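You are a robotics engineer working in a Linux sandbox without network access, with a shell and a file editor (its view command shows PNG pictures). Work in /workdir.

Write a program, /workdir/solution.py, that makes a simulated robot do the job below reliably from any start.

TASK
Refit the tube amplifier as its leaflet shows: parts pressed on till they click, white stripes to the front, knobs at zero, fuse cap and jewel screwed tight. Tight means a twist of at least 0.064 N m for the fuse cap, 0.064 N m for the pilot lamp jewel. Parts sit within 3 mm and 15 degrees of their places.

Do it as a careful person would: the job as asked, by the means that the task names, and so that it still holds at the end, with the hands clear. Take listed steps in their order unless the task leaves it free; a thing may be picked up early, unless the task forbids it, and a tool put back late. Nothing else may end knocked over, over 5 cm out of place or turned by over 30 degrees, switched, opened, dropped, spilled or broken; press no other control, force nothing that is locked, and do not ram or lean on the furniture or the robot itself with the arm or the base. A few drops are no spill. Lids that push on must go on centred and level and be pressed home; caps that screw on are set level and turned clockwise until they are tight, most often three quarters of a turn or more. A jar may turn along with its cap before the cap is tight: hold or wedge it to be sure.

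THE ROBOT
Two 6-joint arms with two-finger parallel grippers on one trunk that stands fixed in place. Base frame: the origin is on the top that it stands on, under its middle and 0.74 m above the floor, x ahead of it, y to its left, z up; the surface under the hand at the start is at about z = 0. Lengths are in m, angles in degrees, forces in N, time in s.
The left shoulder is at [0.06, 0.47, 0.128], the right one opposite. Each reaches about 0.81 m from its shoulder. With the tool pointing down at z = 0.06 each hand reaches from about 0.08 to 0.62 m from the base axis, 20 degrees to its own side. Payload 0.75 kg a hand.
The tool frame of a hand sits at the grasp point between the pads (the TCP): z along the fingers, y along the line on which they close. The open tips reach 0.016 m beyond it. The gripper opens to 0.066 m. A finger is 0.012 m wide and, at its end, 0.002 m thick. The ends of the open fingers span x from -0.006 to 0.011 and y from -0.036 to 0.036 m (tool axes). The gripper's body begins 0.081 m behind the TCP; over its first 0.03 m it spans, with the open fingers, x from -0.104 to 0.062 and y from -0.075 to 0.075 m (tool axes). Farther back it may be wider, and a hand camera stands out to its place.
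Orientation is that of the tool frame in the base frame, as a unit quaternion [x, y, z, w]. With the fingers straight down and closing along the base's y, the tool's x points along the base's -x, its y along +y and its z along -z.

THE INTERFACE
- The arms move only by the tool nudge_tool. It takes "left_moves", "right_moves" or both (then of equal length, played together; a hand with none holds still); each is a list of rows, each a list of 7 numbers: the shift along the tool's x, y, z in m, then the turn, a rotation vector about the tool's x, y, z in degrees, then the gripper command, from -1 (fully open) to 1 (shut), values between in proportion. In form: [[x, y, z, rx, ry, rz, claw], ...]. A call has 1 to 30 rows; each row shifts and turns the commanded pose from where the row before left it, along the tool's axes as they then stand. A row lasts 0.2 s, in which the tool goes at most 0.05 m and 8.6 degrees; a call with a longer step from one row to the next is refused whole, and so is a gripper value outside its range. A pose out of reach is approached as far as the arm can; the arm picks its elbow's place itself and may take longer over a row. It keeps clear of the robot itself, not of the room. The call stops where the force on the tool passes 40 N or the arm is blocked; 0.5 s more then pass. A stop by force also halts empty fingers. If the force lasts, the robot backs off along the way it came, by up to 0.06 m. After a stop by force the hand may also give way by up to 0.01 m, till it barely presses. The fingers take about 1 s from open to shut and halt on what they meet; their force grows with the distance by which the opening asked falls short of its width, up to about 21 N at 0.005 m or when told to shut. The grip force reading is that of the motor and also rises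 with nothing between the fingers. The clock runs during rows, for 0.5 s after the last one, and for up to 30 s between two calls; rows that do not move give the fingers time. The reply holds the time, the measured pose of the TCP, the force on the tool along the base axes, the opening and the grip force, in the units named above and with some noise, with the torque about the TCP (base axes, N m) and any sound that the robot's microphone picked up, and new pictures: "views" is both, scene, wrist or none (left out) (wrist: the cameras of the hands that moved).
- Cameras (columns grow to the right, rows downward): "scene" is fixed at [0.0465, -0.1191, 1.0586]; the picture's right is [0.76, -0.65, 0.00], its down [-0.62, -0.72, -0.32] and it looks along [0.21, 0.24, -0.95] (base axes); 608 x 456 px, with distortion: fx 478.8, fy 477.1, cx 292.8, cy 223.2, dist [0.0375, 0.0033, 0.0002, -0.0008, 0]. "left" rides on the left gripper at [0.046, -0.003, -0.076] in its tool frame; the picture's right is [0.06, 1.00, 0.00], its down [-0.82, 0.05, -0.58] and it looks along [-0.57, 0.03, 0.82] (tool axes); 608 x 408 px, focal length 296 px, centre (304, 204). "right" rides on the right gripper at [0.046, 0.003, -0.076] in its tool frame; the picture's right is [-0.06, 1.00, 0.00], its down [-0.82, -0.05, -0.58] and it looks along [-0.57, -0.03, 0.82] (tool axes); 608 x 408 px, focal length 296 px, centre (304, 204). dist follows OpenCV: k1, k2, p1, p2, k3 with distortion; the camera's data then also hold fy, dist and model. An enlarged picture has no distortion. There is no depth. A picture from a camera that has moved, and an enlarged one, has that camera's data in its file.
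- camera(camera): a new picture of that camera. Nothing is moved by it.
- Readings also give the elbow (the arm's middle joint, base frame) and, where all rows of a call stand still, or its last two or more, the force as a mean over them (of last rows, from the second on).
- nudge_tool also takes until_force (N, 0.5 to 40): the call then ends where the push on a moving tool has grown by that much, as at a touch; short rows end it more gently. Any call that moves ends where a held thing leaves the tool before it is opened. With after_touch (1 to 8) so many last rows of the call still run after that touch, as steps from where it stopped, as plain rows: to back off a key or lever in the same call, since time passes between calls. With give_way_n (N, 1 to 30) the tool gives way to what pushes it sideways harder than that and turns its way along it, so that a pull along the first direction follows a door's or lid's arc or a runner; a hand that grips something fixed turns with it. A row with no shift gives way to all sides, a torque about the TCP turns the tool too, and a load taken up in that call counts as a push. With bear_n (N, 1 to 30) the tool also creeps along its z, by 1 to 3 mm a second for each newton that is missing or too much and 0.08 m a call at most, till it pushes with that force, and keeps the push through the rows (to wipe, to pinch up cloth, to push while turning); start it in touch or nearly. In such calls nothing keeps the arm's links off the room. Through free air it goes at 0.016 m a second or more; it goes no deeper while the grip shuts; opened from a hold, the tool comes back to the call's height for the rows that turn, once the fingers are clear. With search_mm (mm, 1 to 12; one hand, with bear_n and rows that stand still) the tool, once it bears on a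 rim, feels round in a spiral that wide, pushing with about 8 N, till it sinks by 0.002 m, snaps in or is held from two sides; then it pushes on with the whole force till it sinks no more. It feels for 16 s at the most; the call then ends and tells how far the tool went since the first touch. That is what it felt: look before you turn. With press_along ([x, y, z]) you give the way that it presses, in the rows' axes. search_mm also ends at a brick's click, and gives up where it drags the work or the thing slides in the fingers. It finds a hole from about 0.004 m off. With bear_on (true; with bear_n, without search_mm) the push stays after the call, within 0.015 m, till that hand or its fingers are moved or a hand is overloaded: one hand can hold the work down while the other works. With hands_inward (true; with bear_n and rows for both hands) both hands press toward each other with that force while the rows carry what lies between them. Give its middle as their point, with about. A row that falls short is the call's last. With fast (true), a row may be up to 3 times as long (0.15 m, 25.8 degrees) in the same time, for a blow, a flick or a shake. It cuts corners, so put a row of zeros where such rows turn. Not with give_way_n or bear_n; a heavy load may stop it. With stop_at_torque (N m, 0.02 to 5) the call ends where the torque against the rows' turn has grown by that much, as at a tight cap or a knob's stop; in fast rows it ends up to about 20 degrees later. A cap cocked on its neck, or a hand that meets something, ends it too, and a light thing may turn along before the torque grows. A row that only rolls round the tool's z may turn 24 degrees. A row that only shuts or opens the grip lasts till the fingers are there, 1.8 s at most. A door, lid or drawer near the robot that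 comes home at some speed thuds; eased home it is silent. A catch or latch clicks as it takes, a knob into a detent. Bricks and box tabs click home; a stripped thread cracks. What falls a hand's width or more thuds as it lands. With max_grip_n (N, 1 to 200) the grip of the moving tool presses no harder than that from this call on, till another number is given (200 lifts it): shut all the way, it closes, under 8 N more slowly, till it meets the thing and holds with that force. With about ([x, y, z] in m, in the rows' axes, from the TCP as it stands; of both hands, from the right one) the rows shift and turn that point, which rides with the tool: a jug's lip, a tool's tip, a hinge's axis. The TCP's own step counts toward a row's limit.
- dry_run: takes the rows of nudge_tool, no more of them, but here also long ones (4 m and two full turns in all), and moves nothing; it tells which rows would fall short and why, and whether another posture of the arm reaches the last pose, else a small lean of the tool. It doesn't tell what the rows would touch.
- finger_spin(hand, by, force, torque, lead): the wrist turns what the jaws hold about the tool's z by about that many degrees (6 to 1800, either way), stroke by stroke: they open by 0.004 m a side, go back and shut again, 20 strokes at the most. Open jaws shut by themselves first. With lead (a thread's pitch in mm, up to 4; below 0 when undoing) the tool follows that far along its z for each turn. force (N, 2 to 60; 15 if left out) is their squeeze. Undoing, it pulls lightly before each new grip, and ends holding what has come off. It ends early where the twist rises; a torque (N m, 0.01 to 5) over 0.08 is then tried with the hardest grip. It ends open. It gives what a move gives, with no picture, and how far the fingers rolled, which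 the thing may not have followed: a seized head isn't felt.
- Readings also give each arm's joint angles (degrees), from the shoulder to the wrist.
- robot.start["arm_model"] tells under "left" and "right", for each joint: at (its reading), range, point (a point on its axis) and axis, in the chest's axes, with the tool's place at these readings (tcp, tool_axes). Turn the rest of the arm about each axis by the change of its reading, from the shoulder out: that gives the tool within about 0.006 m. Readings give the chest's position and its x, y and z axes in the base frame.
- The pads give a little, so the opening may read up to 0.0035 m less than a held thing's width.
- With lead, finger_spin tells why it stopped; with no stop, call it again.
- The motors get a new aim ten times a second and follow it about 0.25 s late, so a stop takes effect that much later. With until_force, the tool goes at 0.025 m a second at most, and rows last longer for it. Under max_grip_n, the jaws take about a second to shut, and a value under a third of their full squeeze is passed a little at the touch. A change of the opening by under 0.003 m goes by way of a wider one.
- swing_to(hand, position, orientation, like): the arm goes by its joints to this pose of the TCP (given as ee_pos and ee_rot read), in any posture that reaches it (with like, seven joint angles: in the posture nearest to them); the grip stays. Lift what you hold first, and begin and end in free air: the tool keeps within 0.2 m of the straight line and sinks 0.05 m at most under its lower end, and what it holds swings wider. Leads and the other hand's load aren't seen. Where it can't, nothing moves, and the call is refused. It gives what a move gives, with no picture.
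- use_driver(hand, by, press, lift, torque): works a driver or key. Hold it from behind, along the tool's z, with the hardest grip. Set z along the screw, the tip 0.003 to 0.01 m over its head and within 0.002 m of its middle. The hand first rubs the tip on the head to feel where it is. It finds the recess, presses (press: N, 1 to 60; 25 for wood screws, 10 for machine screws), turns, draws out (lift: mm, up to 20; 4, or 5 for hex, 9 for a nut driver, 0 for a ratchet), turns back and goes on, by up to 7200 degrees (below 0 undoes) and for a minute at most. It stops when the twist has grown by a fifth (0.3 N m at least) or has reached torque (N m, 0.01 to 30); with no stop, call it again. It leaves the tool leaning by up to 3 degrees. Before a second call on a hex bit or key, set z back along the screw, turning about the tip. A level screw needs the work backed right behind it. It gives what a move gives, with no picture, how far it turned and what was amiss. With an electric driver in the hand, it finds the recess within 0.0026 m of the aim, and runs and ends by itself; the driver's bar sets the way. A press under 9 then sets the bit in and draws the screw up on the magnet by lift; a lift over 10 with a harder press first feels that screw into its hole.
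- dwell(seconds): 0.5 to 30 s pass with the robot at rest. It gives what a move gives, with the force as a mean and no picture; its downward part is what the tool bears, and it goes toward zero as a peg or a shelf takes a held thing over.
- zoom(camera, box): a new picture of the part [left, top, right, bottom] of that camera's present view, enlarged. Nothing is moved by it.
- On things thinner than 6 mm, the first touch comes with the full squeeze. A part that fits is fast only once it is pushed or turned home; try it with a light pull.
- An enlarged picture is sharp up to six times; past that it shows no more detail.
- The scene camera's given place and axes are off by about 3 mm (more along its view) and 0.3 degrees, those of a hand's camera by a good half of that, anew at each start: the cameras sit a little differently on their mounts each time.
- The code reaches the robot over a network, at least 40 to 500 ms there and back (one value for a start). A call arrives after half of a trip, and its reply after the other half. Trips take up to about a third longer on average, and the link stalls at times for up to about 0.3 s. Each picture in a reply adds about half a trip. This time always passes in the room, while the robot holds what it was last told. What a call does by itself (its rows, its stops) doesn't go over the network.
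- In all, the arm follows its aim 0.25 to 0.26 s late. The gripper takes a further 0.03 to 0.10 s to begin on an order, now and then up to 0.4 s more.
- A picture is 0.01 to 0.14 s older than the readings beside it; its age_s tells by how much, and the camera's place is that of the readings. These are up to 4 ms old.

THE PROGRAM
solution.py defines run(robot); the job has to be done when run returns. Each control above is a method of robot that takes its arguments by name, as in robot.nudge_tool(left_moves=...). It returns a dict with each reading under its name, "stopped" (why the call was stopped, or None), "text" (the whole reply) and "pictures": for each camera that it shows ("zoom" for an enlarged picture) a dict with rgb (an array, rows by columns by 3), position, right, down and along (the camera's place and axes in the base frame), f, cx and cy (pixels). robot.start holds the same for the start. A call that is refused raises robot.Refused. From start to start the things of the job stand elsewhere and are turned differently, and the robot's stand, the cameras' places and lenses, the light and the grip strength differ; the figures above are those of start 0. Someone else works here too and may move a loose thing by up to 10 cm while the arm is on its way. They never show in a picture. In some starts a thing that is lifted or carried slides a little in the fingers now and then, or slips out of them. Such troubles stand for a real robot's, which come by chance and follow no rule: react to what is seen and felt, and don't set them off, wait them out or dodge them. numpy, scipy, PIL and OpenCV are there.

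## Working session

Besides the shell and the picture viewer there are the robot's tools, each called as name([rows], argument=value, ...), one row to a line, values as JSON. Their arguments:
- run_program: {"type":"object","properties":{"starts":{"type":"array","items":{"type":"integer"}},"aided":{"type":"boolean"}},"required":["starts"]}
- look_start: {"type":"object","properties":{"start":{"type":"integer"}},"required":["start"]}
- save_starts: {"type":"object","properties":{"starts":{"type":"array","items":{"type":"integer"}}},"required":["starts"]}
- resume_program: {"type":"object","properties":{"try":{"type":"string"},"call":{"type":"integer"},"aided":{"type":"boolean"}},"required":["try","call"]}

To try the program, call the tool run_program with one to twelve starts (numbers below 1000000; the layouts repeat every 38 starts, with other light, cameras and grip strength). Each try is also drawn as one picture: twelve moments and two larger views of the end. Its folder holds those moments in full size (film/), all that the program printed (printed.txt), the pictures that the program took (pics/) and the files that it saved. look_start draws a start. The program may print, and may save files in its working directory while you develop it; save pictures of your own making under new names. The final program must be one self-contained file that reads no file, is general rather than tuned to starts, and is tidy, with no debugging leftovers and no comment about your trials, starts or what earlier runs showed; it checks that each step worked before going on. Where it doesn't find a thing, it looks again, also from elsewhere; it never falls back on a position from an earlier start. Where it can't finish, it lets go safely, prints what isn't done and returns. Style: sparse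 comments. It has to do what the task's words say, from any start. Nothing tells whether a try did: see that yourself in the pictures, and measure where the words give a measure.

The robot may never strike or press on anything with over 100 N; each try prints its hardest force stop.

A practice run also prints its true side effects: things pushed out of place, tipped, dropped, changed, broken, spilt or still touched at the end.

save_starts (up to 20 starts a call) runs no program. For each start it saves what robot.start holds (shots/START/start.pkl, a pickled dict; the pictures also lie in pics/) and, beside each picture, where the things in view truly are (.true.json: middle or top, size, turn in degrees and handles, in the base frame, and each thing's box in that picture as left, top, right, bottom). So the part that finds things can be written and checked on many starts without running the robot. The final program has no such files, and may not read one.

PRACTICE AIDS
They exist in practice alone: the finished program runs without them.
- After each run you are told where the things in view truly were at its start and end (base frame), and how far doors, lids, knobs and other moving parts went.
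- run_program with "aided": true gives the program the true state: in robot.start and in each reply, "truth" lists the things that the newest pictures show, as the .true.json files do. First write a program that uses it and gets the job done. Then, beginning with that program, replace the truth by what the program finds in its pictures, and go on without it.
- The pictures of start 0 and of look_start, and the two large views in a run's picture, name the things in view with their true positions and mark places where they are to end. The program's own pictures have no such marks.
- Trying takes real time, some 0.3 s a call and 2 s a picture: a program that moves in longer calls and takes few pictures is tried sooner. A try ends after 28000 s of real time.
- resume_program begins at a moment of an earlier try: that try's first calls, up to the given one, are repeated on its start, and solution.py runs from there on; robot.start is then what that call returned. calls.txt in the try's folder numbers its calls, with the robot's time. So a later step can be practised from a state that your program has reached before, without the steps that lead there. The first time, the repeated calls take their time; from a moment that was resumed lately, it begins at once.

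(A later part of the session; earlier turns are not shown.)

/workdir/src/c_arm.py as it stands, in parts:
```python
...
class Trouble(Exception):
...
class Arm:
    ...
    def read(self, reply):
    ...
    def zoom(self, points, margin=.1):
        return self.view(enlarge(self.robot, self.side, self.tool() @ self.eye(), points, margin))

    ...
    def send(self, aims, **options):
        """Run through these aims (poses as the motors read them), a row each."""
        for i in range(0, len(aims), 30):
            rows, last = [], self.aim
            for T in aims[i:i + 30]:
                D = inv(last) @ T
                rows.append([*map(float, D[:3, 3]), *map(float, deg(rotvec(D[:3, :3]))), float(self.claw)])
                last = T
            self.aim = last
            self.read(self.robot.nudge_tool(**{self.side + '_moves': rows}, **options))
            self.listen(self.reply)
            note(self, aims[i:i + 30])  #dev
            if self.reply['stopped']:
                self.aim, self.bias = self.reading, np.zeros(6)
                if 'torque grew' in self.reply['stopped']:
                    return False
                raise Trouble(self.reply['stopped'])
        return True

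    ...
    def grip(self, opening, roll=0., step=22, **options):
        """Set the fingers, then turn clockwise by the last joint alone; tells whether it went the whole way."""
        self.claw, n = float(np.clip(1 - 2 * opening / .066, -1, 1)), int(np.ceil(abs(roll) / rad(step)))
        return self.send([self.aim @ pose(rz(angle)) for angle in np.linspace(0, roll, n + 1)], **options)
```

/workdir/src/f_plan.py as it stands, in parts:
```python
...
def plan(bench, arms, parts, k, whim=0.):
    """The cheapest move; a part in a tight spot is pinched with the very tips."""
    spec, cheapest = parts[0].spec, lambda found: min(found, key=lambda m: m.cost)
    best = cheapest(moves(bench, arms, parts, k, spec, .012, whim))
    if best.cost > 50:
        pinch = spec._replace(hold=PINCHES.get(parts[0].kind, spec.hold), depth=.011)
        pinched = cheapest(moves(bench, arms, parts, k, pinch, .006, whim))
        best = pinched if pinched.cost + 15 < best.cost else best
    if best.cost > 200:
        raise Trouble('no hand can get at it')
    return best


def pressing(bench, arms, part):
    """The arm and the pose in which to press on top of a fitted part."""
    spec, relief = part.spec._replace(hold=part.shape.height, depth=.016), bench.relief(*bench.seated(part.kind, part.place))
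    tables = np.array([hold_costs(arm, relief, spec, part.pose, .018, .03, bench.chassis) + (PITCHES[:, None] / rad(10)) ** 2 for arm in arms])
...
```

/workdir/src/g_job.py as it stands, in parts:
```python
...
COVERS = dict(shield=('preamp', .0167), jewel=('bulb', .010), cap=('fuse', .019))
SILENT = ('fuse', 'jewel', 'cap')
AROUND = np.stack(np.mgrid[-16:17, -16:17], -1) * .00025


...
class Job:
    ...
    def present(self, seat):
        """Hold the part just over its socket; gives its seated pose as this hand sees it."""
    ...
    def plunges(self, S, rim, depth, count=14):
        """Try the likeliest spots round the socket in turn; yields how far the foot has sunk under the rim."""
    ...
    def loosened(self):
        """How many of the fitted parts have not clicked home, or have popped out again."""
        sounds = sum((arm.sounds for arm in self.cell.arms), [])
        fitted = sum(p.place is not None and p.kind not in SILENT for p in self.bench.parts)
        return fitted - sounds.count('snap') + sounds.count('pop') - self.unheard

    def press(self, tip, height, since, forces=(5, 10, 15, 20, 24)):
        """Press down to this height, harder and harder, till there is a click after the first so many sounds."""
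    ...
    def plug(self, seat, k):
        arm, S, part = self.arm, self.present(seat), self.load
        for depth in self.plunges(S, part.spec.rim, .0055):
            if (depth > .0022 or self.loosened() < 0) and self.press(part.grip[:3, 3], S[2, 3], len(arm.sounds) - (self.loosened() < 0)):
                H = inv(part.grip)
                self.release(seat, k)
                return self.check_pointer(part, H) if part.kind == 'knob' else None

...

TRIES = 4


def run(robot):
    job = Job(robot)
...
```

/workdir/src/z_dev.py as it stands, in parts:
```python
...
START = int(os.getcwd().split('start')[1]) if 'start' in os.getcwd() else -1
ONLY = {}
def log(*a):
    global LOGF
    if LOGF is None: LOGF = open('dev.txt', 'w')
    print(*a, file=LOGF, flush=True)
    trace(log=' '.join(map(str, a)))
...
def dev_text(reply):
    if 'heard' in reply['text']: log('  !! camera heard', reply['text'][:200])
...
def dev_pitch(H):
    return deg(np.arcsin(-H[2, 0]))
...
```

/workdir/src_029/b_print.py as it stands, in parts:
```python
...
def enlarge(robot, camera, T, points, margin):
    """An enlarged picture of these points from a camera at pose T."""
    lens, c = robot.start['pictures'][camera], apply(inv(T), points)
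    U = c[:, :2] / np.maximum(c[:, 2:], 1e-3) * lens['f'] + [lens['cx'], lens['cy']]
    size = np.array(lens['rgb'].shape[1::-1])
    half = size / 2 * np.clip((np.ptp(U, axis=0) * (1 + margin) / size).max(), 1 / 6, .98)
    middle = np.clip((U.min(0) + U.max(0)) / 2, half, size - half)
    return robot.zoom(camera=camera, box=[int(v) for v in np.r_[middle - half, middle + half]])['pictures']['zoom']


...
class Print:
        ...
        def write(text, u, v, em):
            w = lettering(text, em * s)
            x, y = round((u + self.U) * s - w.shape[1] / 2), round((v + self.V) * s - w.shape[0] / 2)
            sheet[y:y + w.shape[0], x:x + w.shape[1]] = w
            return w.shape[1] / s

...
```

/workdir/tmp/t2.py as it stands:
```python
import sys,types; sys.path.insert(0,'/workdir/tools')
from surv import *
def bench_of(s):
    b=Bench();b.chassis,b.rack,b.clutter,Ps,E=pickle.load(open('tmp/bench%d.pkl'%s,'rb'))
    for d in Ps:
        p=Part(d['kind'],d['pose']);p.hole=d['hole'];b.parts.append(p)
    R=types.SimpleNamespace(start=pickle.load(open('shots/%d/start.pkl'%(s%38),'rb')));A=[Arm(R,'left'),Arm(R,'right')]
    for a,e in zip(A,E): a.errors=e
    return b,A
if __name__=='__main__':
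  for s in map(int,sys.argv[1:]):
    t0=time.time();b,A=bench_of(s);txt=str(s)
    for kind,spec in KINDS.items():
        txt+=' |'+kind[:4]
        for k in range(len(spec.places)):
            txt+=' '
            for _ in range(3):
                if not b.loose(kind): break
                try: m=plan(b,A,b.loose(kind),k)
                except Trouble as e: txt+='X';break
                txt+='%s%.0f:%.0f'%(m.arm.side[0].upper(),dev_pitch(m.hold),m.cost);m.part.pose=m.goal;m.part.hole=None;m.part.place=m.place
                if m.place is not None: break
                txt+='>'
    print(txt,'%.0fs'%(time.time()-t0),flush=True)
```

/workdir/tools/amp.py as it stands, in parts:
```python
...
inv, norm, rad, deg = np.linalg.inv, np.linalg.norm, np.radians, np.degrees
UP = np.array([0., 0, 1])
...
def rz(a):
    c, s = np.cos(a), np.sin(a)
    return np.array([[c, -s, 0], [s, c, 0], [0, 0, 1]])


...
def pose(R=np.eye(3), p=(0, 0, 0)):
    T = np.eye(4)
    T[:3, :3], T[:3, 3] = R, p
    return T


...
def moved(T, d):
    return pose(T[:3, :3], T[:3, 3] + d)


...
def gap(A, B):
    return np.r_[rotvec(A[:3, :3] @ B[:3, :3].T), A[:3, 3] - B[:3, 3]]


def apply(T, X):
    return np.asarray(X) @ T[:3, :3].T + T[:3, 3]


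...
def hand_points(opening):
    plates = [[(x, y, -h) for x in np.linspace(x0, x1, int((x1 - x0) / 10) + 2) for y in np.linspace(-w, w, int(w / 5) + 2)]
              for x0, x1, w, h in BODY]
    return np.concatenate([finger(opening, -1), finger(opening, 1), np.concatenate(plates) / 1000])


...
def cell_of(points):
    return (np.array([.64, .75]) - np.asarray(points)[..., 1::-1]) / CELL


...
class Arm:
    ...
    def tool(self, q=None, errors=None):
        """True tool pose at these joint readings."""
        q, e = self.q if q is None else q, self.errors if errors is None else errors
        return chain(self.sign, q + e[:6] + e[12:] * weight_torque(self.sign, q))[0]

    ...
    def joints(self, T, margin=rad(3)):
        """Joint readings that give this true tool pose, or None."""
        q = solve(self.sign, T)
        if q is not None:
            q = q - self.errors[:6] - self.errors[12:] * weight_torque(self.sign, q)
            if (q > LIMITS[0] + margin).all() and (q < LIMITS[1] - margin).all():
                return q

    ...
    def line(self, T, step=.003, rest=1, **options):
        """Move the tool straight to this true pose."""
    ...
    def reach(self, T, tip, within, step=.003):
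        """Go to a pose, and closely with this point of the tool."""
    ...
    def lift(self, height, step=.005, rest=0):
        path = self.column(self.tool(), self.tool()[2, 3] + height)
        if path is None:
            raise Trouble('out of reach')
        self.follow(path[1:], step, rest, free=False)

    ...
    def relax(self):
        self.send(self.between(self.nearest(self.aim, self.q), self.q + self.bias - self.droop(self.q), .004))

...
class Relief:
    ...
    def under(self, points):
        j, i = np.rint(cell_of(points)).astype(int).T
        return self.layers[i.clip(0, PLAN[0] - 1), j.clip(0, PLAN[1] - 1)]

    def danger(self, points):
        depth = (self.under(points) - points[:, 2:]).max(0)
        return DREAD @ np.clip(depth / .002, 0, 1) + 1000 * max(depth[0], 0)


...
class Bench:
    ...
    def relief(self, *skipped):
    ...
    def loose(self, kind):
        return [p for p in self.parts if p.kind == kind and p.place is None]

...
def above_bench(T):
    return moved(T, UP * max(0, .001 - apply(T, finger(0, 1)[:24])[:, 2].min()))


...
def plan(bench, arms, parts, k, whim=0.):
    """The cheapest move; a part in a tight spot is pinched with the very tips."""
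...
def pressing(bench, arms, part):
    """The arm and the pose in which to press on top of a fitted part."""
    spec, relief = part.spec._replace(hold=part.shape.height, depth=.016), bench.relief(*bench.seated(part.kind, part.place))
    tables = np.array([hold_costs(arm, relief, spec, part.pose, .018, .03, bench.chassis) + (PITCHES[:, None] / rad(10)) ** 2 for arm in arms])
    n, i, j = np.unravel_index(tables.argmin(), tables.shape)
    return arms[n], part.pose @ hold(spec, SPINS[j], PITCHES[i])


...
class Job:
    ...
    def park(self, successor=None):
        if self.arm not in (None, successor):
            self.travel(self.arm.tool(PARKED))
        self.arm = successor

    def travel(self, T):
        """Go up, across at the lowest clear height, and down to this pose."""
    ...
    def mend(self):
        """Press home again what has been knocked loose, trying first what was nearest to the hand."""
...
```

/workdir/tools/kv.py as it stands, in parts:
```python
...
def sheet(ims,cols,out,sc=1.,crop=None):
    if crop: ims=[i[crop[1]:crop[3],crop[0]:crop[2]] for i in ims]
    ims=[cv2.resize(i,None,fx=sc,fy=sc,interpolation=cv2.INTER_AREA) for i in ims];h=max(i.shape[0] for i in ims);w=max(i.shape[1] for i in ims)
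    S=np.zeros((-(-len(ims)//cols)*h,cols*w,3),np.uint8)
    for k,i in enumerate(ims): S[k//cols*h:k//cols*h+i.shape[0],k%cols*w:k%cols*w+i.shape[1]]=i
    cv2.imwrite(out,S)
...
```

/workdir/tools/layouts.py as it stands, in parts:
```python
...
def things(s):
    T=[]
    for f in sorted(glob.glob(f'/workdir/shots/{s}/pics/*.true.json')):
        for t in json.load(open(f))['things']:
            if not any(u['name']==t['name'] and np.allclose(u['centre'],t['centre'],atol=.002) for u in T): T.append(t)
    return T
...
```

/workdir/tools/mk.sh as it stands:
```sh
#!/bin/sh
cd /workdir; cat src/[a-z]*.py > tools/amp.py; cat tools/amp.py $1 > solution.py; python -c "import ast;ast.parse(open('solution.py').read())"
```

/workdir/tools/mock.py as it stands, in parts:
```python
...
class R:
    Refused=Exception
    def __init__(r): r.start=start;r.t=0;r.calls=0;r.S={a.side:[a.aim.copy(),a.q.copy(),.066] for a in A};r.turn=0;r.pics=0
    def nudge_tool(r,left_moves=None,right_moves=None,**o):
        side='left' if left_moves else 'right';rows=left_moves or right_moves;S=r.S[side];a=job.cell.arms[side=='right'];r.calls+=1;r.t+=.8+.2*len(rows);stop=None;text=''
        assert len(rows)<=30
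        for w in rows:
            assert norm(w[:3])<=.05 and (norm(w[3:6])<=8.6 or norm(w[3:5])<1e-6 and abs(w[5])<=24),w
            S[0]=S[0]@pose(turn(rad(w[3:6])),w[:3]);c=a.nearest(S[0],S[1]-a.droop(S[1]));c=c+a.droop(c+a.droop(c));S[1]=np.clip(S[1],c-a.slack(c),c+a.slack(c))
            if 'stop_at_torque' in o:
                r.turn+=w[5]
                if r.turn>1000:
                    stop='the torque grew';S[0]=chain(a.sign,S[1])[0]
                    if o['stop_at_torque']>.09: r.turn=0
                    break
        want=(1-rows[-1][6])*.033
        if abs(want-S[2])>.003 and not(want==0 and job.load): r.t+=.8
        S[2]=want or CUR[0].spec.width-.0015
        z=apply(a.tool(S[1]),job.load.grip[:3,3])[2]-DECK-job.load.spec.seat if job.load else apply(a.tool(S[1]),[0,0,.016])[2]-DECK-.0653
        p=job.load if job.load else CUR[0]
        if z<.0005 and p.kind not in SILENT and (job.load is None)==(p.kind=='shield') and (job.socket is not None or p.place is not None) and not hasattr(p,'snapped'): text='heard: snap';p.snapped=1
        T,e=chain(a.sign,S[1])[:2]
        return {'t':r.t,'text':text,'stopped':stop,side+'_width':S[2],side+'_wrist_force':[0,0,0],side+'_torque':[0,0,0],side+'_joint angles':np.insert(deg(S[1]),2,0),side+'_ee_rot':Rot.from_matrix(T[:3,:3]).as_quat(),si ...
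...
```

```bash
cd /workdir; python - <<'EOF'
s=open('src/g_job.py').read()
s=s.replace("""        arm, S, part = self.arm, self.present(seat), self.load
        for depth in self.plunges(S, part.spec.rim, .0055):
            if (depth > .0022 or self.loosened() < 0) and self.press(part.grip[:3, 3], S[2, 3], len(arm.sounds) - (self.loosened() < 0)):
""","""        arm, S, part = self.arm, self.present(seat), self.load
        since = len(arm.sounds)
        for depth in self.plunges(S, part.spec.rim, .0055):
            if (depth > .0022 or 'snap' in arm.sounds[since:]) and self.press(part.grip[:3, 3], S[2, 3], since):
""")
s=s.replace("\n\nTRIES = 4\n","").replace("SILENT = ('fuse', 'jewel', 'cap')\n","SILENT = ('fuse', 'jewel', 'cap')\nTRIES = 4\n")
open('src/g_job.py','w').write(s)
s=open('src/c_arm.py').read()
s=s.replace("""            self.aim = last
            self.read(self.robot.nudge_tool(**{self.side + '_moves': rows}, **options))
""","""            try:
                self.read(self.robot.nudge_tool(**{self.side + '_moves': rows}, **options))
            except self.robot.Refused as refusal:
                raise Trouble(refusal)
            self.aim = last
""")
open('src/c_arm.py','w').write(s)
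s=open('src/b_print.py').read()
s=s.replace("""    return robot.zoom(camera=camera, box=[int(v) for v in np.r_[middle - half, middle + half]])['pictures']['zoom']""","""    reply = robot.zoom(camera=camera, box=[int(v) for v in np.r_[middle - half, middle + half]])
    dev_text(reply)  #dev
    return reply['pictures']['zoom']""")
open('src/b_print.py','w').write(s)
EOF
sed -i 's/    Refused=Exception/    Refused=KeyboardInterrupt/' tools/mock.py; sh tools/mk.sh; tail -22 src/g_job.py | head -8; (python tmp/t2.py 115 116 117 & python tmp/t2.py 118 124 120; wait)
```

```text
            except Trouble as trouble:
                log('TROUBLE', trouble)  #dev
                dev_trouble(self)  #dev
                troubles.append(trouble)
                upset = True
        return troubles[-1] if troubles else Trouble('it does not stay as it should')


118 |powe L0:0 L0:1 |rect L8:2 |capa L-24:9 L8:2 |prea L8:1 L0:1 L0:1 |shie R8:5 R8:7>L8:2 L16:8 |bulb L-8:1 |fuse L16:8 |jewe R-8:18>R0:12 |cap R8:11>R0:6 |knob L0:1 R16:5 R8:2 R0:3 R-8:3 22s
115 |powe L8:1 L0:1 |rect L24:6 |capa R-32:11 L24:8 |prea L8:1 L0:1 L0:1 |shie R-8:2 R-8:5 R64:170>L8:2 |bulb R-8:1 |fuse L-32:17 |jewe R0:14 |cap R0:9 |knob R0:5>L0:1 R0:3 R8:3 R-8:3 R-8:9>R8:3 23s
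116 |powe L0:0 L0:1 |rect L8:1 |capa R0:0 L8:2 |prea L8:1 L0:1 L0:1 |shie L8:2 R0:7>L8:2 R0:7>L8:2 |bulb L-8:1 |fuse L16:7 |jewe R0:12 |cap R8:11>R0:6 |knob L16:4 R16:5 R8:3 R8:3 R8:8>R-8:3 22s
124 |powe L0:0 L0:1 |rect L8:1 |capa L24:9 L8:2 |prea L8:1 L0:1 L0:1 |shie L8:2 R0:7>L8:2 R0:7>L8:2 |bulb L-8:1 |fuse L-16:7 |jewe R16:26>R0:12 |cap R0:8 |knob L0:1 R16:5 R16:5 R8:4 R-16:9>R-8:3 25s
117 |powe L0:0 L0:1 |rect L8:1 |capa L-24:9 L8:2 |prea L8:1 L0:1 L0:1 |shie L8:2 R0:7>L8:2 R-8:7>L8:2 |bulb L-8:1 |fuse L16:7 |jewe R0:9 |cap R-8:14>R0:8 |knob R0:5>L0:1 R16:5 R8:4 R8:3 R8:8>L8:4 24s
120 |powe L0:0 L0:1 |rect L8:2 |capa R8:1 L8:2 |prea L8:1 L0:1 L0:1 |shie R8:5 R0:8>L8:2 L32:11>L8:2 |bulb R56:166>R0:1 |fuse L16:8 |jewe R0:12 |cap R16:12>R0:6 |knob R0:5>L0:1 R16:5 R8:4 R16:4 R8:8>R-8:3 27s
```

```bash
cd /workdir; grep -A12 '===== bulb' runs/029_start120/dev.txt | cut -c1-150 | head -40; cat > tmp/pv.py <<'EOF'
import sys; sys.path.insert(0,'/workdir/tmp')
from t2 import *
ims=[]
for a in sys.argv[1:]:
    s,kind=a.split(':');b,A=bench_of(int(s))
    parts=b.loose(kind)
    ms=[]
    for p in parts:
        try: ms.append(plan(b,A,[p],0))
        except Trouble: print('none')
    m=max(ms,key=lambda m:m.cost);rel=b.relief(m.part);T=above_bench(m.part.pose@m.hold);X=apply(T,hand_points(round(m.opening,3)))
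    print(a,m.part.pose[:3,3],m.cost,m.arm.side,dev_pitch(m.hold),'open',m.opening,'depth',(rel.under(X)-X[:,2:]).max(0)*1000,deg(m.arm.joints(T)))
    im=cv2.applyColorMap(np.uint8(np.clip(b.relief().layers[...,0]/.15,0,1)*255),cv2.COLORMAP_VIRIDIS);im=cv2.resize(im,None,fx=3,fy=3,interpolation=cv2.INTER_NEAREST)
    d=(rel.under(X)-X[:,2:])
    for x,dd in zip(X,d): cv2.circle(im,tuple(np.int32(cell_of(x)*3+1)),2,(0,0,255) if dd[0]>0 else (0,160,255) if dd[2]>0 else (255,255,255),-1)
    c=np.int32(cell_of(m.part.pose[:3,3])*3);ims.append(im[max(c[1]-200,0):c[1]+300,max(c[0]-300,0):c[0]+300])
from kv import sheet
sheet(ims,2,'tmp/a.png')
EOF
python tmp/pv.py 115:shield 120:bulb
```

```text
===== bulb 0 left cost 1.7 pitch -8 [0.18 0.21 0.  ]  t 950
examine bulb [ 0.   -0.29  0.61 -0.05] score 0.88
grip bulb w 10.8 [-0.05 -0.05 -0.04 -0.1  -0.5  -0.15]
pnp [ 0.57 -1.2  -0.11]
refit [-0.26 -0.25 -0.    0.63 -0.12  0.29] wide 0.76 score 0.76
pnp [ 0.2  -0.89 -0.26]
refit [ 0.05 -0.    0.    0.03 -0.03 -0.02] wide 0.76 score 0.76
hover [-0.    0.24  0.03 -0.35  0.33  1.69]
plunge 0 aim [0. 0.] at [-0.12 -0.47] depth -1.4 
refit [ 0.09 -0.    0.    0.03 -0.05  0.  ] wide 0.73 score 0.73
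hover [-0.1  -0.26 -0.22 -0.29  0.06  1.45]
plunge 1 aim [0.  0.5] at [ 0.02 -0.25] depth -3.1 
refit [ 0.11 -0.1   0.    0.04 -0.03 -0.09] wide 0.74 score 0.73
115:shield [ 0.65 -0.26  0.  ] 169.58019741657654 right 63.999999999999986 open 0.0341 depth [ 88.49 100.73 117.33 129.54 138.74 158.82 189.43 240.07] [  26.76   34.61   94.5  -108.4    27.65  126.42]
120:bulb [ 0.47 -0.32  0.01] 165.94281880832352 right 56.00000000000001 open 0.024399999999999998 depth [ 83.68  86.71  87.21  90.24  90.74  94.28  98.31 105.91] [ 1.01 31.89 92.06 37.02 70.94 55.42]
```

View /workdir/tmp/a.png

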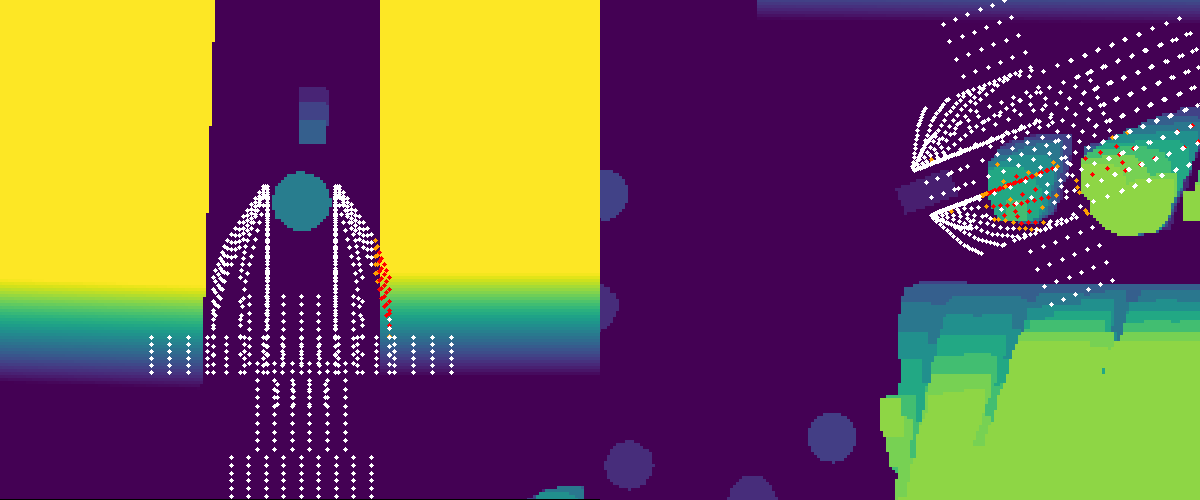

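```bash
cd /workdir; python - <<'EOF'
s=open('src/f_plan.py').read()
s=s.replace("""        raise Trouble('no hand can get at it')
    return best
""","""        raise Trouble('no hand can get at it')
    if best.place is None and not best.part.lying:
        relief, points = bench.relief(best.part), hand_points(round(best.opening, 3))
        holds = [pose(rz(rad(a))) @ best.hold for a in sorted(range(-6, 7), key=abs)]
        return best._replace(hold=min(holds, key=lambda H: relief.danger(apply(best.part.pose @ H, points))))
    return best
""")
open('src/f_plan.py','w').write(s)
EOF
sh tools/mk.sh; python tmp/pv.py 115:shield; python - <<'EOF'
import sys; sys.path.insert(0,'tools')
from layouts import things
for t in things(1):
    if 'leaf' in t['name'] or 'shield' in t['name']: print(t)
EOF
```

```text
115:shield [ 0.65 -0.26  0.  ] 169.58019741657654 right 63.999999999999986 open 0.0341 depth [ 44.54  68.92  96.88 109.13 125.69 147.11 182.13 235.72] [  28.17   35.59   92.57 -101.01   31.39  121.88]
{'name': 'tube shield', 'centre': [0.453, -0.285, 0.032], 'size': [0.029, 0.028, 0.063], 'yaw': 81.0, 'tilt': 0, 'foot_top_z': [0.0, 0.063]}
{'name': 'tube shield', 'centre': [0.648, -0.258, 0.032], 'size': [0.029, 0.028, 0.063], 'yaw': 99.0, 'tilt': 0, 'foot_top_z': [0.0, 0.063], 'box': [0, 297, 10, 317]}
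{'name': 'tube shield', 'centre': [0.507, -0.089, 0.032], 'size': [0.029, 0.028, 0.063], 'yaw': -129.0, 'tilt': 0, 'foot_top_z': [0.0, 0.063], 'box': [69, 222, 118, 261]}
```

```bash
cd /workdir; cat > tmp/e.py <<'EOF'
ONLY[131] = [('power', 0), ('capacitor', 0), ('preamp', 0), ('shield', 0), ('knob', 0)]
_end = dev_end
def dev_end(job):
    _end(job)
    if START != 131: return
    for kind, way in (('knob', 'up'), ('shield', 'up'), ('capacitor', 'side'), ('power', 'side'), ('shield', 'side')):
      try:
        part = [p for p in job.bench.parts if p.kind == kind and p.place is not None][0]
        arm, T = pressing(job.bench, job.cell.arms, part)
        log('===== EXP', kind, way, 'cost 0 pitch 0 t 0')
        job.park(arm); spec = part.spec
        T = moved(T, -UP * (part.shape.height - spec.hold + .009))
        arm.grip(spec.width + .009, max_grip_n=200)
        job.travel(moved(T, UP * (part.shape.height - spec.hold + .03)))
        arm.reach(T, np.zeros(3), .001)
        arm.grip(0)
        n = len(arm.sounds)
        for i in range(1, 12):
            arm.line(moved(T, (UP if way == 'up' else T[:3, 1]) * .001 * i), free=False)
            log('NOTE exp', i, gap(arm.tool(), T)[3:] * 1000, arm.force, arm.sounds[n:])
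            if arm.sounds[n:]: break
        arm.relax(); arm.grip(spec.width + .016); arm.lift(.03)
        job.mend()
        log('NOTE after mend', job.loosened(), job.unheard)
      except Exception:
        import traceback; log(traceback.format_exc())
EOF
sh tools/mk.sh tmp/e.py
```

```text
(no output)
```

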